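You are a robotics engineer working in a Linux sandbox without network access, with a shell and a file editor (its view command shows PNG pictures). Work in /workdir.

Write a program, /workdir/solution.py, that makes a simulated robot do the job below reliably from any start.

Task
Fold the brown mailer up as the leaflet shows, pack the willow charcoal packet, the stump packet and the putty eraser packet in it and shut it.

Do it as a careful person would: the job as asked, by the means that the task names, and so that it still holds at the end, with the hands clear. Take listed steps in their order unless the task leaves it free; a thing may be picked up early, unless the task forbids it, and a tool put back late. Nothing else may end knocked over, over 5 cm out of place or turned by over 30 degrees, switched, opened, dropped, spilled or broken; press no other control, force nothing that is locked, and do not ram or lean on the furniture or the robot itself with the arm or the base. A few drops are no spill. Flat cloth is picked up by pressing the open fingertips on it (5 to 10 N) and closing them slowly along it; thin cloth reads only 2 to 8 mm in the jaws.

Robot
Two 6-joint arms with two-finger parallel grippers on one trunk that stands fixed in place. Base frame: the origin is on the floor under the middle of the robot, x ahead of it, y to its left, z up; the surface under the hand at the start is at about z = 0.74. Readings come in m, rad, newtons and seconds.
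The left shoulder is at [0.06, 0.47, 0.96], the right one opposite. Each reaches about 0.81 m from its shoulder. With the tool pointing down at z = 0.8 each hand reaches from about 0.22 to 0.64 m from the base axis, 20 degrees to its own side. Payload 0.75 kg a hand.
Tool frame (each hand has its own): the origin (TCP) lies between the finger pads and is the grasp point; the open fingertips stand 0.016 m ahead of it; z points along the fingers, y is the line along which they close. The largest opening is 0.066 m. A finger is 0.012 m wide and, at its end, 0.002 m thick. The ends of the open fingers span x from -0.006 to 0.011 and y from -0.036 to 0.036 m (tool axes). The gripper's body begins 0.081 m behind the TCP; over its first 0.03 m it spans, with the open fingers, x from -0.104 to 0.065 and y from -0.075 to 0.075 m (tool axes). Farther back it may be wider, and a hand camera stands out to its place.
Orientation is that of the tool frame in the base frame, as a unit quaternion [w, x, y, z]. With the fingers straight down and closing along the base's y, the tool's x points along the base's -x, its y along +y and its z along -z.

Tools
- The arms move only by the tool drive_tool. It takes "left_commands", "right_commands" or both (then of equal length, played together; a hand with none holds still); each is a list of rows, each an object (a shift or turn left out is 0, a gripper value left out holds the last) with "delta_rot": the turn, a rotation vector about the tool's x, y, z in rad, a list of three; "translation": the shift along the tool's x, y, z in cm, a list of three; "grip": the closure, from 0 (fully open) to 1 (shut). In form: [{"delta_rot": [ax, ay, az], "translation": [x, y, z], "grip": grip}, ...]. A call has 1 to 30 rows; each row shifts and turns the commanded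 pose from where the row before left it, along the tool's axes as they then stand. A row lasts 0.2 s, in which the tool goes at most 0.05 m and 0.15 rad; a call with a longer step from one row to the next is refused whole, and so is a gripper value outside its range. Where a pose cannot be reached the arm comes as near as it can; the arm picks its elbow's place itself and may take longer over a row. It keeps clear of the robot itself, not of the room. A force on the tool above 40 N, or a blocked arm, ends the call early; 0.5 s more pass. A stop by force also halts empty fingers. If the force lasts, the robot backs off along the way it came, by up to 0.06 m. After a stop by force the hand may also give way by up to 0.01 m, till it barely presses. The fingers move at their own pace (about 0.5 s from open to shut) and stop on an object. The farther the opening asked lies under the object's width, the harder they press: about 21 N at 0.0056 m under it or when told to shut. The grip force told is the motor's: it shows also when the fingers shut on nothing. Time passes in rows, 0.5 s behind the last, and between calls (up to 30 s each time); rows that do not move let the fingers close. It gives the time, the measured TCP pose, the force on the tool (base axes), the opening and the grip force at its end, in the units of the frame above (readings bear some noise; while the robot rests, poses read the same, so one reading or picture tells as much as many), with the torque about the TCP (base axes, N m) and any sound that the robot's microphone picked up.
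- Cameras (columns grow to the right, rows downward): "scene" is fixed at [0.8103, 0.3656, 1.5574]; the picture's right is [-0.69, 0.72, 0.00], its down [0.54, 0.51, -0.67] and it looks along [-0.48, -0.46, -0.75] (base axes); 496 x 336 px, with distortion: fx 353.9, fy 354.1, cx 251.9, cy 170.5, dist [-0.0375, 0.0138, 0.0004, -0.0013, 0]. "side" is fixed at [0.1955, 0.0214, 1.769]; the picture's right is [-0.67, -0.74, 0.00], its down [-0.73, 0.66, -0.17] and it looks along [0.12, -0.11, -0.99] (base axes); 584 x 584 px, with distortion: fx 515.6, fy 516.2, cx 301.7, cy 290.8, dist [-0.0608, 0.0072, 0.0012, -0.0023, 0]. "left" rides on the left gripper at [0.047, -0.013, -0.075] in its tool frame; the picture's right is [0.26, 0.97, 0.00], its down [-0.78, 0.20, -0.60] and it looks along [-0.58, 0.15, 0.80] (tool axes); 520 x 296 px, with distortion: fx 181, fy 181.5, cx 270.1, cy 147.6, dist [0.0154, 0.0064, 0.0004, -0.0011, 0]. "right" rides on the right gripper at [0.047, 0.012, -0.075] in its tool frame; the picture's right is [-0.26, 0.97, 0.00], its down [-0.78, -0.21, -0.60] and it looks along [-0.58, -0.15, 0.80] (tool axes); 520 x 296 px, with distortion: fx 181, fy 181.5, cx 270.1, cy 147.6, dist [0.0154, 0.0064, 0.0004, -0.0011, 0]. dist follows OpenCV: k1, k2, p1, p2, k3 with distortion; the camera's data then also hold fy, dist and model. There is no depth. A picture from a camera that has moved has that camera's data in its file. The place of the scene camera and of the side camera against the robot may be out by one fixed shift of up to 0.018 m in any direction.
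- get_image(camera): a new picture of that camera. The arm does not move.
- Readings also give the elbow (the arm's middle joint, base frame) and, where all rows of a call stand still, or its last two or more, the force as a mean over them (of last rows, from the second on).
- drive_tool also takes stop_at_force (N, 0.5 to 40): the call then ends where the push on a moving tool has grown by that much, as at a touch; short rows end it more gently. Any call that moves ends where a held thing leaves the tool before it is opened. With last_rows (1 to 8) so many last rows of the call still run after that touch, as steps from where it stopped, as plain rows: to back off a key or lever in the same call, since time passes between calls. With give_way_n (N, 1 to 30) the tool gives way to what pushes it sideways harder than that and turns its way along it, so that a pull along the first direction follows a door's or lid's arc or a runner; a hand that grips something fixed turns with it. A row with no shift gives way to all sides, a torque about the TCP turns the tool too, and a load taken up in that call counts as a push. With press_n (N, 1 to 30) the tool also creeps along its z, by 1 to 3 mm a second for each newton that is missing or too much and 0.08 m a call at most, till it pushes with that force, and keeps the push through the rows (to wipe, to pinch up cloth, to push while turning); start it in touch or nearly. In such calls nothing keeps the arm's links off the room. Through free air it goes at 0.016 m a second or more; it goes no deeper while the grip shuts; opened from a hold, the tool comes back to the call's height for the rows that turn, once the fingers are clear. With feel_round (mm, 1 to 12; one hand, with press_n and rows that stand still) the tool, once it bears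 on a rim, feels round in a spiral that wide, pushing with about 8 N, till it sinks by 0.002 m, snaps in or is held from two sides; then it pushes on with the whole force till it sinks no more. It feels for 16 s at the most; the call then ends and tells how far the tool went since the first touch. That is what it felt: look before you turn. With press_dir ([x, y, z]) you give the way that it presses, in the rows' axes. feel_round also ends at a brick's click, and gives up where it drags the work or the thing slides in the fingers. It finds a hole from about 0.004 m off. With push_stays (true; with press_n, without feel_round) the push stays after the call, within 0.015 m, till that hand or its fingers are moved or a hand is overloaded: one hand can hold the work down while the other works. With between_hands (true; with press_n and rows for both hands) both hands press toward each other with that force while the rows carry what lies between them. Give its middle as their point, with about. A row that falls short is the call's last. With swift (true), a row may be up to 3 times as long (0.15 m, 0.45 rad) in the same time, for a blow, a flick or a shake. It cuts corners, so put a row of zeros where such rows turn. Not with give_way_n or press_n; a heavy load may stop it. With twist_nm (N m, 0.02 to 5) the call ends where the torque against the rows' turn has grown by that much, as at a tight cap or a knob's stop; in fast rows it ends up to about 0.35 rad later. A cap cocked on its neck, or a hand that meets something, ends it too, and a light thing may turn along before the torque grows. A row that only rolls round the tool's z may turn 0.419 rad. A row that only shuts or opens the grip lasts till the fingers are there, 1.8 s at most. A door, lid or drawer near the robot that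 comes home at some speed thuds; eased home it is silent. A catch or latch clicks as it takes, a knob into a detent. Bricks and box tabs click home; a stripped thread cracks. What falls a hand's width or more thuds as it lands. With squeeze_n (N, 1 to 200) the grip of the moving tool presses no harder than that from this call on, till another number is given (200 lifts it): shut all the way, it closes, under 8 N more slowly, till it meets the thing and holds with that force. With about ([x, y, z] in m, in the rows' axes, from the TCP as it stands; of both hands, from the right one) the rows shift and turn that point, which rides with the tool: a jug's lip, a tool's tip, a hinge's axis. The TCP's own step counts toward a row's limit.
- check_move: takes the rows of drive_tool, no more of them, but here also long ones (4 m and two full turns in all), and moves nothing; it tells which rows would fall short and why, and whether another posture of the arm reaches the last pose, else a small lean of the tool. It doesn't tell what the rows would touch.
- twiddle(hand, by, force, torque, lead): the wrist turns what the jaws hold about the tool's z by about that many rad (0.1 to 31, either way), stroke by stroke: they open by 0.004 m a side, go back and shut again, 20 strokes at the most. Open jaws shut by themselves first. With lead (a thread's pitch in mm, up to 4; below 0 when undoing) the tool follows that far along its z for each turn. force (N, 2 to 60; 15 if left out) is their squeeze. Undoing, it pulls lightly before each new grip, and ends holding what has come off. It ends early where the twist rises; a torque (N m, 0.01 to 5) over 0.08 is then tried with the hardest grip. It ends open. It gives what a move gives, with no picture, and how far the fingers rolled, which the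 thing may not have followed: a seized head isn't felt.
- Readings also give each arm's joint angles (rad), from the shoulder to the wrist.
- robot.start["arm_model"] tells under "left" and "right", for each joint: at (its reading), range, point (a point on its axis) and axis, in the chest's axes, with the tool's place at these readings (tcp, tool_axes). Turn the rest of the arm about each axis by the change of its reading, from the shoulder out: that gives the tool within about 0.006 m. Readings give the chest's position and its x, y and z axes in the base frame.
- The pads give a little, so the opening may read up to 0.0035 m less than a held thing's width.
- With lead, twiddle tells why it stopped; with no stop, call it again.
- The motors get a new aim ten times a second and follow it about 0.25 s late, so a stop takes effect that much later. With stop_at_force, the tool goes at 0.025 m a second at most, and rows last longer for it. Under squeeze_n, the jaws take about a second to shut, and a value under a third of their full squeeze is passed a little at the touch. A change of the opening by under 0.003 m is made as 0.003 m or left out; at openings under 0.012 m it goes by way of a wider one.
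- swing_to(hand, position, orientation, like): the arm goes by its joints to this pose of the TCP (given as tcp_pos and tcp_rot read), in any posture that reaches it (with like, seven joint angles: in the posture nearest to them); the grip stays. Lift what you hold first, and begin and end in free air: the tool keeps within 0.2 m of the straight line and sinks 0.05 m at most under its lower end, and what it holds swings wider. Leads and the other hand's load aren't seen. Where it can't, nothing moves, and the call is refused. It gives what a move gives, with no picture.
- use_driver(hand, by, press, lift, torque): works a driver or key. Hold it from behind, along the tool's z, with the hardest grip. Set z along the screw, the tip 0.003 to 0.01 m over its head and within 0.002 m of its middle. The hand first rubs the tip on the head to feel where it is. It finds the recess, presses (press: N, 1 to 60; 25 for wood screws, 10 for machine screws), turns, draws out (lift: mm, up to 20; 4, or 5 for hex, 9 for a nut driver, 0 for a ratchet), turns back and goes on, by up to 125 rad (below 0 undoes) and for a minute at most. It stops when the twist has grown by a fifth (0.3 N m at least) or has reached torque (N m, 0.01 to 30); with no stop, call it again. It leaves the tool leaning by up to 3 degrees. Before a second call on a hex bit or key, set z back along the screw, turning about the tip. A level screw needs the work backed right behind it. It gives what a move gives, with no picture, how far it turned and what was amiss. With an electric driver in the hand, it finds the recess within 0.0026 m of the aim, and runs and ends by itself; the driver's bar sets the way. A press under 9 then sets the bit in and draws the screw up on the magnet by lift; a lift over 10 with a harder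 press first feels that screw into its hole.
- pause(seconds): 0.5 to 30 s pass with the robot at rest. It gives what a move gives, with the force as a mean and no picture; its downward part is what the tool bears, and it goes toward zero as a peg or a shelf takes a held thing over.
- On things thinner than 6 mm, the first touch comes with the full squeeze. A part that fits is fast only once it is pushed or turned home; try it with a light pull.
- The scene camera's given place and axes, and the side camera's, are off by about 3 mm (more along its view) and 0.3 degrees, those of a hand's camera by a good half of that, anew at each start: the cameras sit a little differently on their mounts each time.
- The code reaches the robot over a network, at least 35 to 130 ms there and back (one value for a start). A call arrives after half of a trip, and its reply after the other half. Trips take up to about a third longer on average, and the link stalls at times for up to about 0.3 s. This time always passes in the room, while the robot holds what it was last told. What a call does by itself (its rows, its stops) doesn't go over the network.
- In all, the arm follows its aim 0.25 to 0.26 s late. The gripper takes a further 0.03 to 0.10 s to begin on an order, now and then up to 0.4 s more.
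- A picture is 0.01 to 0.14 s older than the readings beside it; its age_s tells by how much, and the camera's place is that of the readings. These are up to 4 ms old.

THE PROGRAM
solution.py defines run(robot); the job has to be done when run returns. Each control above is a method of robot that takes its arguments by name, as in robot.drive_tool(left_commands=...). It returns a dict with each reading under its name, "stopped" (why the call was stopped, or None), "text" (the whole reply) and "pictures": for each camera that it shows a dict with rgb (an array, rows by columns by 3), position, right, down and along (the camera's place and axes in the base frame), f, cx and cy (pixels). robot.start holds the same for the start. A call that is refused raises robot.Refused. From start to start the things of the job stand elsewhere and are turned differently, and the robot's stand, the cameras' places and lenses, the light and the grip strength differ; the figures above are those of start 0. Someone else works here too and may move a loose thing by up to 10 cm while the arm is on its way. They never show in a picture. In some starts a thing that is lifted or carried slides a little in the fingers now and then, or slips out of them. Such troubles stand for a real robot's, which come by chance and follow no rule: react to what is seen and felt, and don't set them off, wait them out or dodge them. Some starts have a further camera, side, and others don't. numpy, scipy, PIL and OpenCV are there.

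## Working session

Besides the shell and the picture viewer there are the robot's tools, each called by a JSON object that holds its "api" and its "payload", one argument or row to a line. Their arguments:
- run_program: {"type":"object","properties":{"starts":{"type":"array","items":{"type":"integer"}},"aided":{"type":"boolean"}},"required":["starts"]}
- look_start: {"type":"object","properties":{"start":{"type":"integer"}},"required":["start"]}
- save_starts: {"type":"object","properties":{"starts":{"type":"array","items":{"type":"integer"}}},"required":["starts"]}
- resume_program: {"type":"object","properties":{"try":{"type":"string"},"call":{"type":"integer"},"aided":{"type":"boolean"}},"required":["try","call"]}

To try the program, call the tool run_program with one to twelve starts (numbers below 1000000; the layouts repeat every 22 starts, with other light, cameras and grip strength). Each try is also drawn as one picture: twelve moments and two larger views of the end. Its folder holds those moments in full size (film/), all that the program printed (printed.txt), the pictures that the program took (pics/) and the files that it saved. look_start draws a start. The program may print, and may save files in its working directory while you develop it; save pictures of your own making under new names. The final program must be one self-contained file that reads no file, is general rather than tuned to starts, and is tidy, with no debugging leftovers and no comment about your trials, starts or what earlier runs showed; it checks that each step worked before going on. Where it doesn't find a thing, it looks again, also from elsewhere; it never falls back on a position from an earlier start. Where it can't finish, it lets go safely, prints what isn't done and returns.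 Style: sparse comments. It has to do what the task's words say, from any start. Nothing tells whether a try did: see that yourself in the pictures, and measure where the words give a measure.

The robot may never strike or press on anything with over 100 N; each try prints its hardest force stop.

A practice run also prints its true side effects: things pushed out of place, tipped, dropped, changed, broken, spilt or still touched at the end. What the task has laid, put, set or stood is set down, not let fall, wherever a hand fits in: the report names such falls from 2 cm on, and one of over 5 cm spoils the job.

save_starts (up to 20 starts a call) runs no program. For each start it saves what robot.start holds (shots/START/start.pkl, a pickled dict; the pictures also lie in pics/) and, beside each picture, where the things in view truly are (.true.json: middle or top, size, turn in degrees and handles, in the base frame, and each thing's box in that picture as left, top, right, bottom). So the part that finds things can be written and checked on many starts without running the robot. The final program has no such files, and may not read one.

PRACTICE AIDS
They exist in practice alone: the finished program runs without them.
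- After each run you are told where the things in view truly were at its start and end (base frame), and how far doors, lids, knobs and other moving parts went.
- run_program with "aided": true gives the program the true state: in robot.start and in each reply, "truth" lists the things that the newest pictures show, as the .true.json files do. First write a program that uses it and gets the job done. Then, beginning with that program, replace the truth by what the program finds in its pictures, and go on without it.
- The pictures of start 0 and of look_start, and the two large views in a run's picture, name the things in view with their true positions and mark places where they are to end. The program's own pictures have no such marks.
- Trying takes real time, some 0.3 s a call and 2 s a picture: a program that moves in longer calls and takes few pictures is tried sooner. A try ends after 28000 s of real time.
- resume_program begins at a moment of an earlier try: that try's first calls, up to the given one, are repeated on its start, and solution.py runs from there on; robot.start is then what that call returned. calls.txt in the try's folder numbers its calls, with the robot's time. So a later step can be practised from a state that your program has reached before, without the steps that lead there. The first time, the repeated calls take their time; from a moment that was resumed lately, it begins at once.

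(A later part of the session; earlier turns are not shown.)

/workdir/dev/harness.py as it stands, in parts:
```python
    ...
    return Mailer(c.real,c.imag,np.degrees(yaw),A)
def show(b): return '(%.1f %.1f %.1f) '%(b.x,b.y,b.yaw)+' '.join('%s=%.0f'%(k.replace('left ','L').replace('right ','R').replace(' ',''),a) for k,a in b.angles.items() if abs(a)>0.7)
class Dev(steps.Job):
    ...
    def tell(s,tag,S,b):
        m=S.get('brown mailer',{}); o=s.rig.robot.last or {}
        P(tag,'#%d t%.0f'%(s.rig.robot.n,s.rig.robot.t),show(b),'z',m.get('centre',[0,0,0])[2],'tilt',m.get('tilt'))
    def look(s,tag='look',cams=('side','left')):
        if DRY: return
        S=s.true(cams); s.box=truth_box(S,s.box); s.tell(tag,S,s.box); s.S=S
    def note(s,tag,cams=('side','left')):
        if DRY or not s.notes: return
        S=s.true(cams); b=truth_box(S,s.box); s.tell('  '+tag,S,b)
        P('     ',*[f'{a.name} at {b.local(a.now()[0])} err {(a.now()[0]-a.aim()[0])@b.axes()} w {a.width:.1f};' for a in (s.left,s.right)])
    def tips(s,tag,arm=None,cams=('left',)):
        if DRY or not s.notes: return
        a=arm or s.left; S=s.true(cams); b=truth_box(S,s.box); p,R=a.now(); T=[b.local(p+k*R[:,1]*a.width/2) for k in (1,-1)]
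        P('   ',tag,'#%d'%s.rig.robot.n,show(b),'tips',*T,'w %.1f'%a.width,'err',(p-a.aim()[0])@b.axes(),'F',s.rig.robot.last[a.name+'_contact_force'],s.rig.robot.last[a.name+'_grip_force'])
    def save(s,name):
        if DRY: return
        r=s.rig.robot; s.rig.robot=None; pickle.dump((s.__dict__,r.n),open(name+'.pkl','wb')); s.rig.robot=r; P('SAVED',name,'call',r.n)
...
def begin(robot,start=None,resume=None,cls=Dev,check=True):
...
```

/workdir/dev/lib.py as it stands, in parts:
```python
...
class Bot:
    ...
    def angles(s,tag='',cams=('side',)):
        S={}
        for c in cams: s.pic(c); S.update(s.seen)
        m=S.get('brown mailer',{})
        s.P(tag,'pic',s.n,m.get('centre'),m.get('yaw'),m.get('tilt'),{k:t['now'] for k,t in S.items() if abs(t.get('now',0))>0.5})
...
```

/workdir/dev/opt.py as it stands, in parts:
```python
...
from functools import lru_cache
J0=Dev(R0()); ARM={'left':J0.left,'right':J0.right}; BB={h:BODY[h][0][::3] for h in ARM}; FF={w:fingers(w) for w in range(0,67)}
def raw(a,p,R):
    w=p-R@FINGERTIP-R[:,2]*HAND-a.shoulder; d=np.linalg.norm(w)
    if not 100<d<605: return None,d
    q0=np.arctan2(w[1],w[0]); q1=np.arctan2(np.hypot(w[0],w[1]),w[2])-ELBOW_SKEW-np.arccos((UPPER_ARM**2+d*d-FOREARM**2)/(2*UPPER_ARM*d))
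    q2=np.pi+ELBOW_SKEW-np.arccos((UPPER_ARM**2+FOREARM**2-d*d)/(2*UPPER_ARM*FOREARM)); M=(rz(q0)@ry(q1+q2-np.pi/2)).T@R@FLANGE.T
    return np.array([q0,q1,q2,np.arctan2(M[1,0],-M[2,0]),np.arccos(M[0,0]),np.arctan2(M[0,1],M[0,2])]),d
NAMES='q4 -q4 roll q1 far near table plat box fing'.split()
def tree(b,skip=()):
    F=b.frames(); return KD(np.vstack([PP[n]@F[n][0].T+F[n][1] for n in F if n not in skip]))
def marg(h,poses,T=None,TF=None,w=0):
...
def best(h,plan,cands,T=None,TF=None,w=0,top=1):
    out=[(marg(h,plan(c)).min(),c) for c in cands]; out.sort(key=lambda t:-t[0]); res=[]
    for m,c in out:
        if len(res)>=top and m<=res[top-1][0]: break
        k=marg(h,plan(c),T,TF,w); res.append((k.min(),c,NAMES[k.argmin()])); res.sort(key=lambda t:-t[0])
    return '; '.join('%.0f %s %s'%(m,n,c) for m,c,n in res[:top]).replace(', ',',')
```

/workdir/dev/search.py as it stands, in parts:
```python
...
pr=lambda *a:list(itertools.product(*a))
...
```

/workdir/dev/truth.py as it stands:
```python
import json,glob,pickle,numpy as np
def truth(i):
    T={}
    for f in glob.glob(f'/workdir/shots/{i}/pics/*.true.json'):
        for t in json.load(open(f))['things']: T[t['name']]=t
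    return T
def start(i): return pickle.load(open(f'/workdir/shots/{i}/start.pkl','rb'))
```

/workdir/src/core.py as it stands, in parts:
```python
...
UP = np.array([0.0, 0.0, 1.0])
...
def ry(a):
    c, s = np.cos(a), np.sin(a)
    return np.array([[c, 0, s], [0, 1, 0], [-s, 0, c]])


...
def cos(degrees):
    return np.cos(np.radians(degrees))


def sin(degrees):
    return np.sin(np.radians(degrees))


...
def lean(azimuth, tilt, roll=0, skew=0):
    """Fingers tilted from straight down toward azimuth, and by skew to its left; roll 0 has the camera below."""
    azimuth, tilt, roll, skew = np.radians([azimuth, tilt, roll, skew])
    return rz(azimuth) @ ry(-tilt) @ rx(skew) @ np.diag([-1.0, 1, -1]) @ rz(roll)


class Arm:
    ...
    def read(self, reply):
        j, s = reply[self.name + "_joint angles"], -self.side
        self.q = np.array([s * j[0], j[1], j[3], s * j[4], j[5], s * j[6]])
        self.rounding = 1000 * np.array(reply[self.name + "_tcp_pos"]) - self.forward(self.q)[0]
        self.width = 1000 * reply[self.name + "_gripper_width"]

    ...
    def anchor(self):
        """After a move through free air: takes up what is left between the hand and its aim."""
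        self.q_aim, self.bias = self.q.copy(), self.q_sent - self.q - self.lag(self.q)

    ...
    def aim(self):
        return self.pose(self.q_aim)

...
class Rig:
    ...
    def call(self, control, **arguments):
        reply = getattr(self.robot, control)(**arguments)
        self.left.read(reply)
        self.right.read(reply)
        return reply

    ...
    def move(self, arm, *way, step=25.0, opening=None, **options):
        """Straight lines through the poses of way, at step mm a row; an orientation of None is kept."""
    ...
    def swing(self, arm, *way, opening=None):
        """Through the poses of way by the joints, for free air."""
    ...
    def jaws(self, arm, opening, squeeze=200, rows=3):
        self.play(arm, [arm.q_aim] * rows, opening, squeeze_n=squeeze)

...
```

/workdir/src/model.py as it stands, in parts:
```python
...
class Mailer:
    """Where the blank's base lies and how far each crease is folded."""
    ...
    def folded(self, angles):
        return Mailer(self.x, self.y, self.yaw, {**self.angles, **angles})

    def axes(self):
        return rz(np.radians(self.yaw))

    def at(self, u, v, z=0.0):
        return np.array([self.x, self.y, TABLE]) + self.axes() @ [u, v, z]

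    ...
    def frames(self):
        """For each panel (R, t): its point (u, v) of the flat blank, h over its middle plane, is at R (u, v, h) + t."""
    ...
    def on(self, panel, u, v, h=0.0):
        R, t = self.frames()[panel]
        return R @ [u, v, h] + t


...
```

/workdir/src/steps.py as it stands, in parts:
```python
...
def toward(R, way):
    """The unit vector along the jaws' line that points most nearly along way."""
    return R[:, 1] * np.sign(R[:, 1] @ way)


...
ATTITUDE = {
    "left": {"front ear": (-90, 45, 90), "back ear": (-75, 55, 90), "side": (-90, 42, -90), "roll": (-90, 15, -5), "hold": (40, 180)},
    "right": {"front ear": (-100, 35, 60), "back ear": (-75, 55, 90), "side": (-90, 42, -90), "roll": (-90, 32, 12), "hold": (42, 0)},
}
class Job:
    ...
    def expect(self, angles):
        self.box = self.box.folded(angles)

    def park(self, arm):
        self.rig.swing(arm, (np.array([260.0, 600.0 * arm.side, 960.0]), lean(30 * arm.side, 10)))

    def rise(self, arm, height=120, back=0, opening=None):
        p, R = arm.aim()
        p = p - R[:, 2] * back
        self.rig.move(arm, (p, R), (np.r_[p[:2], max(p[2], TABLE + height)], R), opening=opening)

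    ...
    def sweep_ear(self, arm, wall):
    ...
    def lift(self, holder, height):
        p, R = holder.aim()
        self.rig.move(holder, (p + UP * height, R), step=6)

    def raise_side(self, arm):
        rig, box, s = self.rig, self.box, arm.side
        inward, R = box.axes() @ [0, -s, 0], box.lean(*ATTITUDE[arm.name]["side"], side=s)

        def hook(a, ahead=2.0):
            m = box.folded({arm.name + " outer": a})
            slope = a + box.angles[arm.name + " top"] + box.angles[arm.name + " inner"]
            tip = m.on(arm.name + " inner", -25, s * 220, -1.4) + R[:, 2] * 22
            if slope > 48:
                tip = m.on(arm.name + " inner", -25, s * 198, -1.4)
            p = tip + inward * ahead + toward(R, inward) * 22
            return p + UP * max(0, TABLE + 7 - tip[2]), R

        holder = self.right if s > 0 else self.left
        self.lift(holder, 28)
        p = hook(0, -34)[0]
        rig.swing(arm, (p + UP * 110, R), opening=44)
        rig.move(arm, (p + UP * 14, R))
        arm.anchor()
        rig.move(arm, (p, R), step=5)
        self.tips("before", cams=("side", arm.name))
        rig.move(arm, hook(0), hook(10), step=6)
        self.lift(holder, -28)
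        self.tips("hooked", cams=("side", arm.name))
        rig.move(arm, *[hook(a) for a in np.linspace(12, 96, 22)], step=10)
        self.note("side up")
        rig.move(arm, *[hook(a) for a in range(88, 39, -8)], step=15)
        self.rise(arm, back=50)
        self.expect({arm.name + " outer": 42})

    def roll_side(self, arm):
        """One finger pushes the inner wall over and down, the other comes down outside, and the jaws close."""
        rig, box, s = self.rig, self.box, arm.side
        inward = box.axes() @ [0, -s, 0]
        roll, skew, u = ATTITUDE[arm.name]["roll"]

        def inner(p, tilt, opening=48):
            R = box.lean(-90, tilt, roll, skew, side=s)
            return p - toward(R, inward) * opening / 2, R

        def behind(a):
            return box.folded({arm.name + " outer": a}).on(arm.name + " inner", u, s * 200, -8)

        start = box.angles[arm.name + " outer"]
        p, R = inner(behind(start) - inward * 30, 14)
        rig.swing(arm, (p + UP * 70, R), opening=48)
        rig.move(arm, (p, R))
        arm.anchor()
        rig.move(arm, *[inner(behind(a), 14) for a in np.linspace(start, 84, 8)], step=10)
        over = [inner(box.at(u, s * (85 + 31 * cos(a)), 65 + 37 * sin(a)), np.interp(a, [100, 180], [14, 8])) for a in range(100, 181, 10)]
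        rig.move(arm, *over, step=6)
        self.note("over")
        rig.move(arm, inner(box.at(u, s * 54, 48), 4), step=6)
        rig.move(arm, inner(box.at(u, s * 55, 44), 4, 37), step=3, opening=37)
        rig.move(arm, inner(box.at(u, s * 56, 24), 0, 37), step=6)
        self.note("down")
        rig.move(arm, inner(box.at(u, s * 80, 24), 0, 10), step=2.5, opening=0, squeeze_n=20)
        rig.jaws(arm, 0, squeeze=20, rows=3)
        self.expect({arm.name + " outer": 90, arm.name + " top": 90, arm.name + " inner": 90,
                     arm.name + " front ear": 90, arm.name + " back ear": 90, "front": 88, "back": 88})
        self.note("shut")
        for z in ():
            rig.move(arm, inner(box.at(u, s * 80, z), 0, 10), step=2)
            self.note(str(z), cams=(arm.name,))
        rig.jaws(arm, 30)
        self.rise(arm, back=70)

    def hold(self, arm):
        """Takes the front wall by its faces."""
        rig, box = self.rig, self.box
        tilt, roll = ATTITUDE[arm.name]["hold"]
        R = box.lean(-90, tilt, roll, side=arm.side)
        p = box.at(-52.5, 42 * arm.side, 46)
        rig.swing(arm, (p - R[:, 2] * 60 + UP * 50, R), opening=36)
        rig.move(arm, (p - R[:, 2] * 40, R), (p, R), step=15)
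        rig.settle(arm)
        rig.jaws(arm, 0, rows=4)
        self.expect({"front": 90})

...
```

```bash
cd /workdir; python3 - <<'E'
s=open('src/steps.py').read()
i=s.index('    def hold(self'); 
s=s[:i]+'''    def hold(self, arm, wall):
        """Takes the front wall from above, or the back wall from the side, by its faces."""
        rig, box = self.rig, self.box
        tilt, roll = ATTITUDE[arm.name]["hold " + wall]
        g, v, height, depth = (1, 68, 44, 85) if wall == "back" else (-1, 42, 45, 40)
        R, t = box.frames()[wall]
        p, R = R @ [g * (51.5 + height), v * arm.side, 0] + t, R @ ry(g * np.pi / 2) @ lean(-90 * arm.side, tilt, roll * arm.side)
        rig.swing(arm, (p - R[:, 2] * (depth + 20) + UP * 50, R), opening=44)
        rig.move(arm, (p - R[:, 2] * depth, R))
        arm.anchor()
        rig.move(arm, (p, R), step=15)
        rig.jaws(arm, 0, rows=4)
        self.held = wall

    def let_go(self, arm):
        self.rig.jaws(arm, 36)
        (p, R), depth = arm.aim(), 85 if self.held == "back" else 40
        self.rig.move(arm, (p - R[:, 2] * depth, R), (p - R[:, 2] * (depth + 20) + UP * 50, R))

    def carry(self, arm, x=None, y=None, yaw=None, angle=None):
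        """Slides the box over the table, or turns the held wall, with the arm that holds it."""
        box, wall, (p, R) = self.box, self.held, arm.aim()
        R0, t0 = box.frames()[wall]
        old = np.array([box.x, box.y, box.yaw, box.angles[wall]])
        new, way = np.array([a if b is None else b for a, b in zip(old, (x, y, yaw, angle))]), []
        for *place, angle in np.linspace(old, new, 5)[1:]:
            self.box = Mailer(*place, {**box.angles, wall: angle})
            R1, t1 = self.box.frames()[wall]
            way.append((R1 @ R0.T @ (p - t0) + t1, R1 @ R0.T @ R))
        self.rig.move(arm, *way, step=10)
'''
s=s.replace('"hold": (40, 180)','"hold front": (40, 180)').replace('"hold": (42, 0)','"hold front": (42, 0), "hold back": (66, 0)')
s=s.replace('''        self.lift(holder, 28)
''','''        self.lift(holder, 20)
''').replace('self.lift(holder, -28)','self.lift(holder, -20)')
open('src/steps.py','w').write(s)
E
cat > /tmp/s1.py <<'E'
import sys; sys.path[:0]=['/workdir/src','/workdir/dev']
from opt import *
def rollplan(b,s,c):
    roll,skew,u=c; inward=b.axes()@[0,-s,0]; n='left' if s>0 else 'right'
    def inner(p,tilt,o=48):
        R=b.lean(-90,tilt,roll,skew,side=s); return p-steps.toward(R,inward)*o/2,R
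    return [inner(b.folded({n+' outer':a}).on(n+' inner',u,s*200,-8),14) for a in (35,60,84)]+[inner(b.at(u,s*80,102),14),inner(b.at(u,s*54,65),8),inner(b.at(u,s*56,24),0,37),inner(b.at(u,s*80,24),0,10)]
for st in ((380,160,8),(380,160,0),(360,160,0),(400,160,0),(380,130,0),(380,190,0),(380,160,-10)):
    b=Mailer(*st).folded({'front':87,'back':90,'left outer':90,'left front ear':90,'left back ear':90})
    T=tree(b); 
    print(st,best('left',lambda c:rollplan(b,1,c),pr((-90,90),range(-30,46,5),(-25,-15,-5,5,15)),T,tree(b,('left outer','left inner','left top','left front ear','left back ear','base')),30,top=4))
    R=b.lean(-90,66,0,side=-1); print('   hold',dict(zip(NAMES,marg('right',[(b.at(52,-68,45),R)],T).round())))
E
python3 /tmp/s1.py
```

```text
(380, 160, 8) 2 box (-90,0,5); 2 box (-90,0,-5); 2 box (-90,10,-15); 1 box (-90,10,15)
   hold {'q4': np.float64(41.0), '-q4': np.float64(75.0), 'roll': np.float64(63.0), 'q1': np.float64(11.0), 'far': np.float64(38.0), 'near': np.float64(196.0), 'table': np.float64(25.0), 'plat': np.float64(191.0), 'box': np.float64(6.0), 'fing': np.float64(40.0)}
(380, 160, 0) 2 box (-90,0,5); 2 box (-90,0,-5); 2 box (90,45,15); 2 box (-90,10,-15)
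   hold {'q4': np.float64(33.0), '-q4': np.float64(83.0), 'roll': np.float64(52.0), 'q1': np.float64(31.0), 'far': np.float64(70.0), 'near': np.float64(179.0), 'table': np.float64(25.0), 'plat': np.float64(170.0), 'box': np.float64(6.0), 'fing': np.float64(40.0)}
(360, 160, 0) 2 box (-90,0,5); 2 box (-90,0,-5); 2 box (-90,10,-15); 1 box (-90,10,15)
   hold {'q4': np.float64(32.0), '-q4': np.float64(84.0), 'roll': np.float64(47.0), 'q1': np.float64(38.0), 'far': np.float64(84.0), 'near': np.float64(173.0), 'table': np.float64(25.0), 'plat': np.float64(150.0), 'box': np.float64(6.0), 'fing': np.float64(40.0)}
(400, 160, 0) 2 roll (90,45,-5); 2 box (-90,0,5); 2 box (-90,0,-5); 2 box (-90,10,-15)
   hold {'q4': np.float64(34.0), '-q4': np.float64(82.0), 'roll': np.float64(57.0), 'q1': np.float64(23.0), 'far': np.float64(56.0), 'near': np.float64(187.0), 'table': np.float64(25.0), 'plat': np.float64(190.0), 'box': np.float64(6.0), 'fing': np.float64(40.0)}
(380, 130, 0) 2 box (-90,0,5); 2 box (-90,0,-5); 2 box (90,45,15); 2 box (-90,10,-15)
   hold {'q4': np.float64(35.0), '-q4': np.float64(81.0), 'roll': np.float64(46.0), 'q1': np.float64(41.0), 'far': np.float64(90.0), 'near': np.float64(169.0), 'table': np.float64(25.0), 'plat': np.float64(170.0), 'box': np.float64(6.0), 'fing': np.float64(40.0)}
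(380, 190, 0) 2 box (-90,0,5); 2 box (-90,0,-5); 2 box (-90,10,-15); 2 q4 (-90,25,-25)
   hold {'q4': np.float64(31.0), '-q4': np.float64(85.0), 'roll': np.float64(59.0), 'q1': np.float64(19.0), 'far': np.float64(49.0), 'near': np.float64(190.0), 'table': np.float64(25.0), 'plat': np.float64(170.0), 'box': np.float64(6.0), 'fing': np.float64(40.0)}
(380, 160, -10) 2 box (-90,25,-25); 2 box (-90,0,-5); 2 box (-90,0,5); 2 box (-90,10,-15)
   hold {'q4': np.float64(26.0), '-q4': np.float64(90.0), 'roll': np.float64(36.0), 'q1': np.float64(47.0), 'far': np.float64(105.0), 'near': np.float64(162.0), 'table': np.float64(25.0), 'plat': np.float64(137.0), 'box': np.float64(6.0), 'fing': np.float64(40.0)}
```

```bash
cd /workdir; sed -i "s/T=tree(b); /T=tree(b,('left inner','left top'));/; /hold/d" /tmp/s1.py; python3 /tmp/s1.py
```

```text
(380, 160, 8) 8 box (-90,0,5); 6 box (-90,5,15); 4 plat (90,35,15); 3 box (-90,-5,-5)
(380, 160, 0) 8 box (-90,0,5); 6 box (-90,5,15); 3 box (-90,-5,-5); 3 box (-90,0,-5)
(360, 160, 0) 8 box (-90,0,5); 6 box (-90,5,15); 3 box (-90,-5,-5); 3 box (-90,0,-5)
(400, 160, 0) 8 box (-90,0,5); 6 box (-90,5,15); 4 q4 (-90,20,-25); 3 box (-90,-5,-5)
(380, 130, 0) 8 box (-90,0,5); 6 box (-90,5,15); 3 fing (90,45,15); 3 box (-90,-5,-5)
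(380, 190, 0) 8 box (-90,0,5); 6 box (-90,5,15); 4 box (-90,20,-25); 3 box (-90,-5,-5)
(380, 160, -10) 8 box (-90,0,5); 6 box (-90,5,15); 4 q4 (-90,25,-15); 4 box (-90,20,-25)
```

```bash
cd /workdir; sed -i 's/BB={h:BODY\[h\]\[0\]\[::3\] for h in ARM}/BB={h:BODY[h][0] for h in ARM}/' dev/opt.py; python3 - <<'E'
import re
s=open('/tmp/s1.py').read(); s=s[:s.index('for st in')]
open('/workdir/dev/plans.py','w').write(s)
E
cat > /tmp/s1.py <<'E'
import sys; sys.path[:0]=['/workdir/src','/workdir/dev']
from plans import *
print(NAMES)
b=Mailer(380,160,0).folded({'front':87,'back':90,'left outer':90,'left front ear':90,'left back ear':90})
T=tree(b,('left inner','left top'));TF=tree(b,('left outer','left inner','left top','left front ear','left back ear','base'))
for c in pr((-90,90),(-10,0,10,20,30,40),(-20,)):
    pl=rollplan(b,1,c); R=pl[-1][1]; print(c,'tool x in box',(R[:,0]@b.axes()).round(2),marg('left',pl,T,TF,30).round(), np.degrees(raw(ARM['left'],*pl[-1])[0]).round())
E
python3 /tmp/s1.py
```

```text
['q4', '-q4', 'roll', 'q1', 'far', 'near', 'table', 'plat', 'box', 'fing']
(-90, -10, -20) tool x in box [-1.   0.   0.2] [ 42.  66. 144. 117. 184.  89. 103. 131.   2.  40.] [-33.  30. 106.  -7.  53. -29.]
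(-90, 0, -20) tool x in box [-1.  0.  0.] [ 30.  78. 136. 130. 214.  71. 112. 113.   3.  40.] [-37.  25. 114.   0.  41. -37.]
(-90, 10, -20) tool x in box [-1.   0.  -0.2] [ 16.  91. 122. 140. 243.  52. 100.  97.   1.  24.] [-40.  22. 121.  13.  30. -51.]
(-90, 20, -20) tool x in box [-0.9  0.  -0.3] [  3. 100.  95. 144. 270.  34.  86.  78.   1.   5.] [-44.  20. 127.  38.  23. -79.]
(-90, 30, -20) tool x in box [-0.9  0.  -0.5] [ -7. 100. -50. 144. 293.  17.  70.  61.  23.   2.] [ -49.   21.  132.   75.   23. -118.]
(-90, 40, -20) tool x in box [-0.8  0.  -0.6] [  9.  92. -50. 136. 310.   3.  52.  50.  40.   4.] [ -54.   23.  136.   99.   32. -147.]
(90, -10, -20) tool x in box [ 1.   0.  -0.2] [ 42.  66. -50. 120. 190.  85. 100.  91.   1.  40.] [-34.  29. 108.  -7.  52. 151.]
(90, 0, -20) tool x in box [1. 0. 0.] [ 29.  79. -50. 132. 220.  67. 112.  66.  11.  40.] [-37.  24. 115.   0.  40. 143.]
(90, 10, -20) tool x in box [1.  0.  0.2] [ 15.  92. -50. 141. 249.  48. 103.  44.  27.  22.] [-41.  21. 122.  13.  29. 128.]
(90, 20, -20) tool x in box [0.9 0.  0.3] [  2. 101. -50. 145. 275.  30.  79.  24.  40.   5.] [-45.  20. 128.  40.  22.  98.]
(90, 30, -20) tool x in box [0.9 0.  0.5] [ -6. 100. -50. 143. 297.  14.  54.   0.  40.   4.] [-50.  21. 133.  77.  23.  58.]
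(90, 40, -20) tool x in box [0.8 0.  0.6] [ 10.  91.   1. 134. 313.   0.  27. -10.  40.   4.] [-55.  24. 137. 100.  32.  30.]
```

```bash
cd /workdir; sed -i 's/roll,skew,u=c; /roll,skew,u,t0=c; /; s/R=b.lean(-90,tilt,roll/R=b.lean(-90,tilt*t0\/14,roll/' dev/plans.py; cat > /tmp/s1.py <<'E'
import sys; sys.path[:0]=['/workdir/src','/workdir/dev']
from plans import *
for h,s,sts in (('left',1,((380,160,8),(380,160,0),(380,160,-10),(410,160,0),(380,120,0),(410,120,0))),('right',-1,((380,160,8),(380,120,0),(380,120,10),(380,120,-10),(380,80,0)))):
  for st in sts:
    b=Mailer(*st).folded({'front':87,'back':90,h+' outer':90,h+' front ear':90,h+' back ear':90})
    T=tree(b,(h+' inner',h+' top'));TF=tree(b,(h+' outer',h+' inner',h+' top',h+' front ear',h+' back ear','base'))
    print(h,st,best(h,lambda c:rollplan(b,s,c),pr((-90,90),range(-5,46,5),(-20,-10,0,10),(0,7,14)),T,TF,30,top=4))
E
time python3 /tmp/s1.py
```

```text
left (380, 160, 8) 20 q4 (90,10,-20,0); 18 box (90,5,-20,0); 17 box (90,10,-10,0); 15 box (90,15,0,0)
left (380, 160, 0) 20 q4 (90,10,-20,0); 17 box (90,10,-10,0); 17 roll (90,5,-20,0); 15 q4 (90,15,0,0)
left (380, 160, -10) 9 q4 (90,20,10,0); 9 q4 (90,20,0,0); 8 q4 (90,20,-10,0); 8 box (-90,0,0,0)
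left (410, 160, 0) 19 roll (90,10,-20,0); 17 box (90,10,-10,0); 16 q4 (90,15,-10,0); 15 box (90,15,0,0)
left (380, 120, 0) 22 fing (90,10,-20,0); 18 box (90,5,-20,0); 17 q4 (90,15,-10,0); 17 box (90,10,-10,0)
left (410, 120, 0) 22 fing (90,10,-20,0); 18 q4 (90,15,-10,0); 18 box (90,5,-20,0); 17 box (90,10,-10,0)
right (380, 160, 8) 10 fing (90,35,10,0); 10 fing (90,35,10,7); 10 fing (90,35,10,14); 9 q1 (90,30,10,0)
right (380, 120, 0) 26 fing (90,25,0,0); 26 plat (90,30,10,0); 25 box (90,15,-10,0); 25 box (90,15,-10,7)
right (380, 120, 10) 26 q4 (90,30,10,0); 26 fing (90,25,0,0); 25 box (90,15,-10,0); 25 box (90,15,-10,7)
right (380, 120, -10) 21 far (90,20,0,0); 20 plat (90,25,10,0); 19 far (90,15,-10,0); 19 far (90,15,-10,7)
right (380, 80, 0) 26 fing (90,25,0,0); 26 plat (90,30,10,0); 25 box (90,15,-10,0); 25 q4 (90,15,-10,7)
real	0m13.714s
user	0m13.721s
sys	0m0.057s
```

```bash
cd /workdir; python3 - <<'E'
s=open('src/steps.py').read()
s=s.replace('self.lift(holder, 20)','self.lift(holder, 26)').replace('self.lift(holder, -20)','self.lift(holder, -26)')
s=s.replace('"roll": (-90, 15, -5)','"roll": (90, 11, -14)').replace('"roll": (-90, 32, 12)','"roll": (90, 18, -8)')
i=s.index('    def roll_side'); j=s.index('    def hold(self')
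s=s[:i]+'''    def roll_side(self, arm):
        """One finger pushes the inner wall over and down, the other comes down outside, and the jaws close."""
        rig, box, s = self.rig, self.box, arm.side
        inward = box.axes() @ [0, -s, 0]
        roll, skew, u = ATTITUDE[arm.name]["roll"]
        R = box.lean(-90, 0, roll, skew, side=s)

        def inner(p, opening=48):
            return p - toward(R, inward) * opening / 2, R

        def behind(a):
            return box.folded({arm.name + " outer": a}).on(arm.name + " inner", u, s * 200, -10)

        start = box.angles[arm.name + " outer"]
        p = inner(behind(start) - inward * 34)[0]
        rig.swing(arm, (p + UP * 70, R), opening=48)
        rig.move(arm, (p, R))
        arm.anchor()
        rig.move(arm, *[inner(behind(a)) for a in np.linspace(start, 84, 8)], step=10)
        rig.move(arm, *[inner(box.at(u, s * (85 + 31 * cos(a)), 65 + 37 * sin(a))) for a in range(100, 181, 10)], step=6)
        self.note("over")
        rig.move(arm, inner(box.at(u, s * 54, 48)), step=6)
        rig.move(arm, inner(box.at(u, s * 55, 44), 39), step=3, opening=39)
        rig.move(arm, inner(box.at(u, s * 56, 24), 39), step=6)
        self.note("down")
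        rig.move(arm, inner(box.at(u, s * 80, 24), 10), step=2.5, opening=0, squeeze_n=20)
        rig.jaws(arm, 0, squeeze=20, rows=3)
        self.expect({arm.name + " outer": 90, arm.name + " top": 90, arm.name + " inner": 90,
                     arm.name + " front ear": 90, arm.name + " back ear": 90, "front": 88})
        self.note("shut")
        self.save("shut")
        rig.jaws(arm, 30)
        self.rise(arm, back=70)

'''+s[j:]
open('src/steps.py','w').write(s)
E
cat > solution.py <<'E'
import sys; sys.path.insert(0,'/workdir/dev')
from harness import *
def run(robot):
    J=begin(robot,resume='045_start6/e'); L,R=J.left,J.right
    J.park(L); J.rig.call('pause',seconds=30); J.look()
    J.hold(R,'back'); J.look()
    J.carry(R,395,160,-2,78); J.look()
    J.sweep_ear(L,'front'); J.look()
    J.sweep_ear(L,'back'); J.look(); J.save('g')
    J.carry(R,385,150,2); J.look()
    J.raise_side(L); J.look()
    J.carry(R,angle=89); J.look(); J.save('h')
    J.roll_side(L); J.look(); J.save('i')
E
python3 dev/dry.py 6
```

```text
6 hold  | lump>right wing 9 [ 61. -68.  44.]; rail>right wing 15 [ 61. -68.  44.] | touches back,right back ear,right wing
7 carry  | rail>right wing 2 [ 51. -59.  44.]; lump>right wing 3 [ 57. -65.  44.] | touches back,right back ear,right wing
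8 sweep_ear  |  | touches left front ear
9 sweep_ear  | table 14 rail; rail>left inner 19 [33. 55. 20.] | touches left back ear,left front ear
10 carry  | lump>right wing 6 [ 65. -64.  44.]; rail>right wing 10 [ 65. -64.  44.] | touches back,lid,right back ear,right wing
11 raise_side/lift  | lump>right wing 9 [ 61. -68.  44.]; rail>right wing 15 [ 61. -68.  60.] | touches back,lid,right back ear,right wing
11 raise_side  |  | touches left inner
12 carry  | lump>right wing 9 [ 56. -68.  45.]; rail>right wing 15 [ 56. -68.  45.] | touches back,lid,right back ear,right wing
13 roll_side  | roll 16  | touches left inner,left front ear
time 96
```

```bash
cd /workdir; sed -i 's/"hold back": (66, 0)/"hold back": (70, 0)/; s/(1, 68, 44, 85)/(1, 70, 44, 85)/' src/steps.py; python3 dev/dry.py 6 | head -3
```

```text
6 hold  | table 17 cam; lump>right wing 18 [ 61. -70.  44.] | touches back,right back ear,right wing
7 carry  | table 17 cam; lump>right wing 5 [ 51. -61.  44.]; rail>right wing 13 [ 51. -61.  44.] | touches back,right back ear,right wing
8 sweep_ear  |  | touches left front ear
```

{"api": "resume_program", "payload": {
  "try": "045_start6",
  "call": 177,
  "aided": true
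}}

```text
start 6: the program ran to its end; ended at 351 s after 111 calls; force stops 0; side effects: mailer back is still touched; picture: runs/047_start6/film.png
truly, at the start (base frame, m): brown mailer middle [0.311, 0.045, 0.741], turned -90.0 degrees; willow charcoal packet middle [0.506, -0.397, 0.766], turned -151.0 degrees; brown mailer inside top [0.315, 0.045, 0.743], turned -90.0 degrees; stump packet middle [0.464, -0.323, 0.766], turned -151.0 degrees; putty eraser packet middle [0.422, -0.249, 0.766], turned -151.0 degrees; brown mailer front wall middle [0.229, 0.045, 0.741], turned to 0.0 degrees (shut 90.0, open 0.0); brown mailer right front ear middle [0.23, -0.063, 0.741], turned to -0.0 degrees (shut 90.0, open 0.0); brown mailer right outer wall middle [0.311, -0.075, 0.741], turned to -0.0 degrees (shut 90.0, open 0.0); brown mailer right wall top middle [0.311, -0.11, 0.741], turned to -0.0 degrees (shut 90.0, open 0.0); brown mailer back wall middle [0.395, 0.044, 0.741], turned to -0.0 degrees (shut 90.0, open 0.0); brown mailer right back ear middle [0.393, -0.063, 0.741], turned to 0.0 degrees (shut 90.0, open 0.0); brown mailer right inner wall middle [0.311, -0.144, 0.741], turned to -0.0 degrees (shut 90.0, open 0.0); brown mailer left front ear middle [0.23, 0.152, 0.741], turned to -0.0 degrees (shut 90.0, open 0.0); brown mailer left outer wall middle [0.311, 0.165, 0.741], turned to -0.0 degrees (shut 90.0, open 0.0); brown mailer left back ear middle [0.393, 0.152, 0.741], turned to 0.0 degrees (shut 90.0, open 0.0); brown mailer lid middle [0.476, 0.044, 0.741], turned to -0.0 degrees (shut 90.0, open 0.0)
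truly, at the end (base frame, m): brown mailer middle [0.384, 0.153, 0.745], turned -89.0 degrees; willow charcoal packet middle [0.506, -0.397, 0.766], turned -151.0 degrees; brown mailer inside top [0.388, 0.154, 0.747], turned -89.0 degrees; stump packet middle [0.464, -0.323, 0.766], turned -151.0 degrees; putty eraser packet middle [0.422, -0.249, 0.766], turned -151.0 degrees; brown mailer right back ear middle [0.439, 0.047, 0.776], turned to -2.5 degrees (shut 90.0, open 0.0); brown mailer right lid wing middle [0.439, 0.053, 0.859], turned to 0.7 degrees (shut 90.0, open 0.0); brown mailer right outer wall middle [0.387, 0.034, 0.744], turned to 0.8 degrees (shut 90.0, open 0.0); brown mailer back wall middle [0.436, 0.154, 0.779], turned to 86.9 degrees (shut 90.0, open 0.0); brown mailer left lid wing middle [0.434, 0.253, 0.861], turned to 0.8 degrees (shut 90.0, open 0.0); brown mailer right wall top middle [0.388, -0.001, 0.744], turned to 0.1 degrees (shut 90.0, open 0.0); brown mailer left front ear middle [0.327, 0.259, 0.774], turned to 4.4 degrees (shut 90.0, open 0.0); brown mailer lid middle [0.437, 0.153, 0.86], turned to -0.3 degrees (shut 90.0, open 0.0); brown mailer left back ear middle [0.411, 0.244, 0.778], turned to 77.7 degrees (shut 90.0, open 0.0); brown mailer right front ear middle [0.327, 0.044, 0.77], turned to -9.9 degrees (shut 90.0, open 0.0); brown mailer right inner wall middle [0.388, -0.035, 0.744], turned to -0.0 degrees (shut 90.0, open 0.0)
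truly, parts that move: brown mailer front wall turns from 90 (shut) to 0 (open) degrees: 0 at the start, 0 to 146 on the way, 83.8 at the end; brown mailer right front ear turns from 90 (shut) to 0 (open) degrees: -0 at the start, -22.1 to 1 on the way, -9.9 at the end; brown mailer right outer wall turns from 90 (shut) to 0 (open) degrees: -0 at the start, -0 to 1.1 on the way, 0.8 at the end; brown mailer right wall top turns from 90 (shut) to 0 (open) degrees: -0 at the start, -0.1 to 0.1 on the way, 0.1 at the end; brown mailer back wall turns from 90 (shut) to 0 (open) degrees: -0 at the start, -0 to 144.1 on the way, 86.9 at the end; brown mailer right back ear turns from 90 (shut) to 0 (open) degrees: 0 at the start, -14.6 to 0.8 on the way, -2.5 at the end; brown mailer right inner wall turns from 90 (shut) to 0 (open) degrees: -0 at the start, -0.3 to -0 on the way, -0 at the end; brown mailer left front ear turns from 90 (shut) to 0 (open) degrees: -0 at the start, -23 to 41.4 on the way, 4.4 at the end
```

```bash
cd /workdir; cat $(ls -d runs/*_start* | tail -1)/log.txt | cut -c1-230
```

```text
look #182 t254 (383.2 173.5 -3.5) front=87 back=77 Lfrontear=3 Lbackear=3 Lwing=1 Ltop=1 Linner=1 Rfrontear=-10 z 0.741 tilt 0
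look #192 t264 (385.0 173.3 -2.9) front=87 back=78 Lfrontear=3 Lbackear=3 Lwing=1 Ltop=1 Linner=1 Rfrontear=-10 Rbackear=-4 z 0.741 tilt 0
look #196 t266 (394.4 159.6 -2.4) front=87 back=78 Lfrontear=3 Lbackear=3 Lwing=1 Ltop=1 Linner=1 Rfrontear=-10 Rbackear=-4 z 0.742 tilt 0
  ear #204 t278 (416.2 151.0 -5.5) front=102 back=79 Lfrontear=12 Lbackear=3 Lwing=1 Ltop=1 Linner=1 Rfrontear=-10 Rbackear=-4 z 0.742 tilt 0
      left at [-57.   61.3  14.8] err [-1.1  1.7 -2.1] w 0.0; right at [ 57.7 -69.5  43.5] err [17.1 -9.7 -0.8] w 2.0;
look #210 t283 (399.6 158.9 -3.2) front=87 back=78 Lfrontear=73 Lbackear=3 Lwing=1 Ltop=1 Linner=1 Rfrontear=-10 Rbackear=-4 z 0.742 tilt 0
  ear #218 t291 (398.6 157.0 -2.3) front=87 back=78 Lfrontear=4 Lbackear=152 Lwing=1 Ltop=1 Linner=1 Rfrontear=-10 Rbackear=-4 z 0.742 tilt 0
      left at [31.8 59.2 16.9] err [-2.9  2.9 -3.2] w 0.0; right at [ 58.6 -69.4  43.4] err [ 3.6 -2.1 -1. ] w 2.0;
look #224 t295 (398.7 157.3 -2.5) front=87 back=78 Lfrontear=73 Lbackear=73 Lwing=1 Ltop=1 Linner=1 Rfrontear=-10 Rbackear=-4 z 0.742 tilt 0
SAVED g call 224
look #228 t297 (380.4 151.9 2.0) front=87 back=78 Lfrontear=73 Lbackear=73 Lwing=1 Ltop=1 Linner=1 Rfrontear=-10 Rbackear=-4 z 0.742 tilt 1
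    before #238 (379.9 151.1 1.3) front=87 back=72 Lfrontear=4 Lbackear=73 Lwing=1 Ltop=1 Linner=1 Rfrontear=-10 Rbackear=-4 tips [-25.8 240.8   7.8] [-25.3 207.6  37.4] w 44.5 err [1.6 0.8 0.9] F [1.0, 0.0, 5.7] 0.1
    hooked #244 (384.7 150.2 2.4) front=87 back=79 Lfrontear=4 Lbackear=73 Lwing=1 Louter=3 Ltop=6 Linner=5 Rfrontear=-10 Rbackear=-4 tips [-27.4 205.8   8.6] [-27.4 172.6  38.2] w 44.5 err [ 0.5  2.4 -0.1] F [7.3, 1.7, -8.7] 0.1
  side up #248 t318 (384.3 151.7 1.6) front=84 back=78 Lfrontear=4 Lbackear=78 Lwing=1 Ltop=1 Linner=1 Rfrontear=-10 Rbackear=-2 Router=1 z 0.744 tilt 1
      left at [-30.2  58.1 121.2] err [-0.9 -0.4 -4. ] w 44.5; right at [ 59.4 -69.6  44.6] err [ 3.1 -0.8  0.3] w 2.0;
look #254 t323 (384.8 152.4 1.4) front=87 back=78 Lfrontear=4 Lbackear=73 Lwing=1 Louter=42 Ltop=36 Rfrontear=-10 Rbackear=-2 Router=1 z 0.743 tilt 1
look #258 t324 (383.6 151.8 1.4) front=87 back=89 Lfrontear=4 Lbackear=73 Lwing=1 Louter=42 Ltop=36 Rfrontear=-10 Rbackear=-2 Router=1 z 0.743 tilt 1
SAVED h call 258
  over #268 t340 (382.8 152.6 1.4) front=84 back=88 Lfrontear=4 Lbackear=78 Lwing=1 Ltop=36 Rfrontear=-10 Rbackear=-2 Router=1 z 0.744 tilt 2
      left at [-12.1  77.5  63.2] err [ 1.1  0.3 -1.8] w 47.6; right at [ 51.4 -69.7  47.2] err [ 2.1 -0.1  2.8] w 2.0;
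  down #276 t344 (382.8 152.8 1.3) front=84 back=87 Lfrontear=4 Lbackear=78 Lwing=1 Ltop=36 Rfrontear=-10 Rbackear=-2 Router=1 z 0.744 tilt 2
      left at [-14.7  76.1  21.5] err [-1.3  1.6 -2.5] w 38.6; right at [ 51.8 -69.8  47.9] err [ 2.3 -0.1  3.5] w 2.0;
  shut #282 t347 (383.4 153.2 1.5) front=84 back=87 Lfrontear=4 Lbackear=78 Lwing=1 Ltop=36 Rfrontear=-10 Rbackear=-2 Router=1 z 0.745 tilt 2
      left at [-12.4  85.5  23.5] err [ 1.2  1.8 -0.5] w 0.0; right at [ 50.9 -70.   48.6] err [2.2 0.2 4.2] w 2.0;
SAVED shut call 282
look #288 t351 (382.0 152.6 2.0) front=88 back=87 Lfrontear=4 Lbackear=78 Lwing=1 Louter=90 Ltop=90 Linner=90 Rfrontear=-10 Rbackear=-2 Router=1 z 0.745 tilt 3
SAVED i call 288
```

```bash
cd /workdir
python3 - <<'E'
s=open('src/steps.py').read()
s=s.replace('''        self.note("shut")
        self.save("shut")
        rig.jaws(arm, 30)
        self.rise(arm, back=70)
''','''        self.note("shut")
''')
open('src/steps.py','w').write(s)
s=open('dev/harness.py').read()
s=s.replace("def show(b): return '(%.1f %.1f %.1f) '%(b.x,b.y,b.yaw)+' '.join('%s=%.0f'%(k.replace('left ','L').replace('right ','R').replace(' ',''),a) for k,a in b.angles.items() if abs(a)>0.7)",
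"def show(b,S=None): return '(%.0f %.0f %.1f) '%(b.x,b.y,b.yaw)+' '.join('%s=%.0f%s'%(k.replace('left ','L').replace('right ','R').replace('front ear','fe').replace('back ear','be'),a,'?' if S and k not in S else '') for k,a in b.angles.items() if abs(a)>1.7)")
s=s.replace("show(b),'z'","show(b,S),'z'").replace("show(b),'tips'","show(b,S),'tips'")
s=s.replace("cams=('side','left')","cams=('side','left','right')")
open('dev/harness.py','w').write(s)
E
cat > solution.py <<'E'
import sys; sys.path.insert(0,'/workdir/dev')
from harness import *
def run(robot):
    J=begin(robot,resume='046_start6/h'); L,R=J.left,J.right; J.held='front'
    J.carry(R,383,155,5,90); J.look()
    J.roll_side(L); J.look(); J.save('i')
    J.let_go(R); J.look()
    J.hold(R,'back'); J.look(); J.save('j')
    J.rig.jaws(L,0,squeeze=5)
    J.carry(R,angle=90); J.note('upright'); J.save('k')
    J.rig.jaws(L,0,squeeze=20); J.note('squeezed')
    J.rig.jaws(L,30); J.note('open'); J.rise(L,back=70); J.look()
E
python3 dev/dry.py 6
```

```text
5 carry  |  | touches front
6 roll_side  |  | touches left inner,left front ear
8 hold  | table 16 cam; lump>right wing 18 [ 63. -70.  44.] | touches back,right back ear,right wing
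9   |  | touches left front ear,left outer,left inner,left top
10 carry  | table 17 cam; lump>right wing 17 [ 54. -70.  45.] | touches back,right back ear,right wing
11   |  | touches left front ear,left outer,left inner,left top
time 41
```

{"api": "resume_program", "payload": {
  "try": "046_start6",
  "call": 240,
  "aided": true
}}

```text
start 6: the program crashed; ended at 396 s after 46 calls; force stops 0; side effects: mailer left side is still touched; mailer left inner is still touched; picture: runs/048_start6/film.png
truly, at the start (base frame, m): brown mailer middle [0.311, 0.045, 0.741], turned -90.0 degrees; willow charcoal packet middle [0.506, -0.397, 0.766], turned -151.0 degrees; brown mailer inside top [0.315, 0.045, 0.743], turned -90.0 degrees; stump packet middle [0.464, -0.323, 0.766], turned -151.0 degrees; putty eraser packet middle [0.422, -0.249, 0.766], turned -151.0 degrees; brown mailer front wall middle [0.229, 0.045, 0.741], turned to 0.0 degrees (shut 90.0, open 0.0); brown mailer right front ear middle [0.23, -0.063, 0.741], turned to -0.0 degrees (shut 90.0, open 0.0); brown mailer right outer wall middle [0.311, -0.075, 0.741], turned to -0.0 degrees (shut 90.0, open 0.0); brown mailer right wall top middle [0.311, -0.11, 0.741], turned to -0.0 degrees (shut 90.0, open 0.0); brown mailer back wall middle [0.395, 0.044, 0.741], turned to -0.0 degrees (shut 90.0, open 0.0); brown mailer right back ear middle [0.393, -0.063, 0.741], turned to 0.0 degrees (shut 90.0, open 0.0); brown mailer right inner wall middle [0.311, -0.144, 0.741], turned to -0.0 degrees (shut 90.0, open 0.0); brown mailer left front ear middle [0.23, 0.152, 0.741], turned to -0.0 degrees (shut 90.0, open 0.0); brown mailer left outer wall middle [0.311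, 0.165, 0.741], turned to -0.0 degrees (shut 90.0, open 0.0); brown mailer left back ear middle [0.393, 0.152, 0.741], turned to 0.0 degrees (shut 90.0, open 0.0); brown mailer lid middle [0.476, 0.044, 0.741], turned to -0.0 degrees (shut 90.0, open 0.0)
truly, at the end (base frame, m): brown mailer middle [0.385, 0.16, 0.743], turned -84.0 degrees; willow charcoal packet middle [0.506, -0.397, 0.766], turned -151.0 degrees; brown mailer inside top [0.389, 0.16, 0.745], turned -84.0 degrees; stump packet middle [0.464, -0.323, 0.766], turned -151.0 degrees; putty eraser packet middle [0.422, -0.249, 0.766], turned -151.0 degrees; brown mailer left front ear middle [0.347, 0.241, 0.773], turned to 89.9 degrees (shut 90.0, open 0.0); brown mailer left inner wall middle [0.376, 0.241, 0.779], turned to 122.4 degrees (shut 90.0, open 0.0); brown mailer left outer wall middle [0.375, 0.247, 0.775], turned to 90.4 degrees (shut 90.0, open 0.0); brown mailer left wall top middle [0.376, 0.244, 0.808], turned to 56.3 degrees (shut 90.0, open 0.0); brown mailer left back ear middle [0.413, 0.248, 0.778], turned to 90.0 degrees (shut 90.0, open 0.0); brown mailer right lid wing middle [0.476, 0.069, 0.852], turned to 0.7 degrees (shut 90.0, open 0.0); brown mailer right back ear middle [0.46, 0.06, 0.771], turned to -10.8 degrees (shut 90.0, open 0.0); brown mailer front wall middle [0.333, 0.154, 0.774], turned to 89.0 degrees (shut 90.0, open 0.0); brown mailer right wall top middle [0.402, 0.006, 0.744], turned to 0.2 degrees (shut 90.0, open 0.0); brown mailer right inner wall middle [0.406, -0.028, 0.744], turned to 0.1 degrees (shut 90.0, open 0.0); brown mailer right outer wall middle [0.399, 0.04, 0.744], turned to 0.5 degrees (shut 90.0, open 0.0)
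truly, parts that move: brown mailer front wall turns from 90 (shut) to 0 (open) degrees: 0 at the start, 0 to 144.3 on the way, 89 at the end; brown mailer right front ear turns from 90 (shut) to 0 (open) degrees: -0 at the start, -14.1 to 1.1 on the way, -3.4 at the end; brown mailer right outer wall turns from 90 (shut) to 0 (open) degrees: -0 at the start, -0 to 0.6 on the way, 0.5 at the end; brown mailer right wall top turns from 90 (shut) to 0 (open) degrees: -0 at the start, -0 to 0.2 on the way, 0.2 at the end; brown mailer back wall turns from 90 (shut) to 0 (open) degrees: -0 at the start, -0 to 146.2 on the way, 75.2 at the end; brown mailer right back ear turns from 90 (shut) to 0 (open) degrees: 0 at the start, -23.5 to 0.8 on the way, -10.8 at the end; brown mailer right inner wall turns from 90 (shut) to 0 (open) degrees: -0 at the start, -0 to 0.1 on the way, 0.1 at the end; brown mailer left front ear turns from 90 (shut) to 0 (open) degrees: -0 at the start, -20.4 to 153.2 on the way, 89.9 at the end
Traceback (most recent call last):
  File "solution.py", line 8, in run
    J.hold(R,'back'); J.look(); J.save('j')
    ~~~~~~^^^^^^^^^^
  File "/workdir/src/steps.py", line 230, in hold
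    rig.move(arm, (p, R), step=15)
    ~~~~~~~~^^^^^^^^^^^^^^^^^^^^^^
  File "/workdir/src/core.py", line 177, in move
    joints += [arm.joints(p0 + (p - p0) * k / n, R0 @ turn(spin * k / n)) for k in range(1, n + 1)]
               ~~~~~~~~~~^^^^^^^^^^^^^^^^^^^^^^^^^^^^^^^^^^^^^^^^^^^^^^^^
  File "/workdir/src/core.py", line 123, in joints
    raise Trouble(f"the {self.name} arm cannot reach {np.round(p)} with its joints at {np.round(q, 2)}")
core.Trouble: the right arm cannot reach [455.  97. 784.] with its joints at [ 0.7  1.2  0.8  1.6  1.  -1.7]
```

```bash
cd /workdir; cat $(ls -d runs/*_start* | tail -1)/log.txt | cut -c1-200
```

```text
look #245 t365 (380 159 6.7) front=89 back=75 Lfe=83 Lbe=71? Louter=40 Rfe=-3 Rbe=-11 z 0.742 tilt 0
  over #256 t381 (386 154 5.6) front=90 back=74 Lfe=90 Lbe=96 Louter=90 Ltop=64 Linner=40 Rfe=-3 Rbe=-11? z 0.741 tilt 0
      left at [-17.7  84.1  63.3] err [ 3.6  0.9 -1.7] w 47.6; right at [-51.6 -41.3  46.5] err [ 6.8 -1.3  2. ] w 2.3;
  down #265 t385 (385 155 5.6) front=90 back=74 Lfe=89 Lbe=89 Louter=89 Ltop=60 Linner=94 Rfe=-3 Rbe=-11 z 0.741 tilt 0
      left at [-19.   79.   22.2] err [ 1.7 -0.7 -1.8] w 39.4; right at [-52.1 -41.6  46.5] err [ 5.6 -0.5  2. ] w 2.3;
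  shut #272 t388 (383 158 5.4) front=89 back=74 Lfe=90 Lbe=90 Louter=90 Ltop=56 Linner=122 Rfe=-3 Rbe=-11? z 0.742 tilt 0
      left at [-18.5  85.8  22.8] err [ 0.2 -0.8 -1.2] w 10.1; right at [-53.  -41.5  46.7] err [2.2 2.2 2.2] w 2.3;
look #275 t388 (383 158 5.4) front=89 back=74 Lfe=90 Lbe=90 Louter=90 Ltop=56 Linner=123 Rfe=-3 Rbe=-11? z 0.742 tilt 0
SAVED i call 275
look #282 t392 (385 159 6.3) front=89 back=75 Lfe=90 Lbe=90 Louter=90 Ltop=56 Linner=122 Rfe=-3 Rbe=-11? z 0.743 tilt 0
```

```bash
cd /workdir; cat > solution.py <<'E'
import sys; sys.path.insert(0,'/workdir/dev')
from harness import *
def run(robot):
    J=begin(robot,resume='048_start6/i'); L,R=J.left,J.right; J.held='front'
    J.let_go(R); J.look()
    J.held='left outer'; J.carry(L,380,140,0); J.look()
    J.hold(R,'back'); J.look(); J.save('j')
    J.rig.jaws(L,0,squeeze=4)
    J.carry(R,angle=90); J.note('upright'); J.save('k')
    J.rig.jaws(L,0,squeeze=20); J.note('squeezed')
    J.rig.jaws(L,30); J.note('open'); J.rise(L,back=70); J.look()
E
python3 dev/dry.py 6
```

```text
6 carry  |  | touches left outer,left front ear,left inner,left top
7 hold  | table 16 cam; lump>right wing 18 [ 63. -70.  44.] | touches back,right back ear,right wing
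8   |  | touches left outer,left front ear,left inner,left top
9 carry  | table 17 cam; lump>right wing 17 [ 55. -70.  45.] | touches back,right back ear,right wing
10   |  | touches left outer,left front ear,left inner,left top
time 18
```

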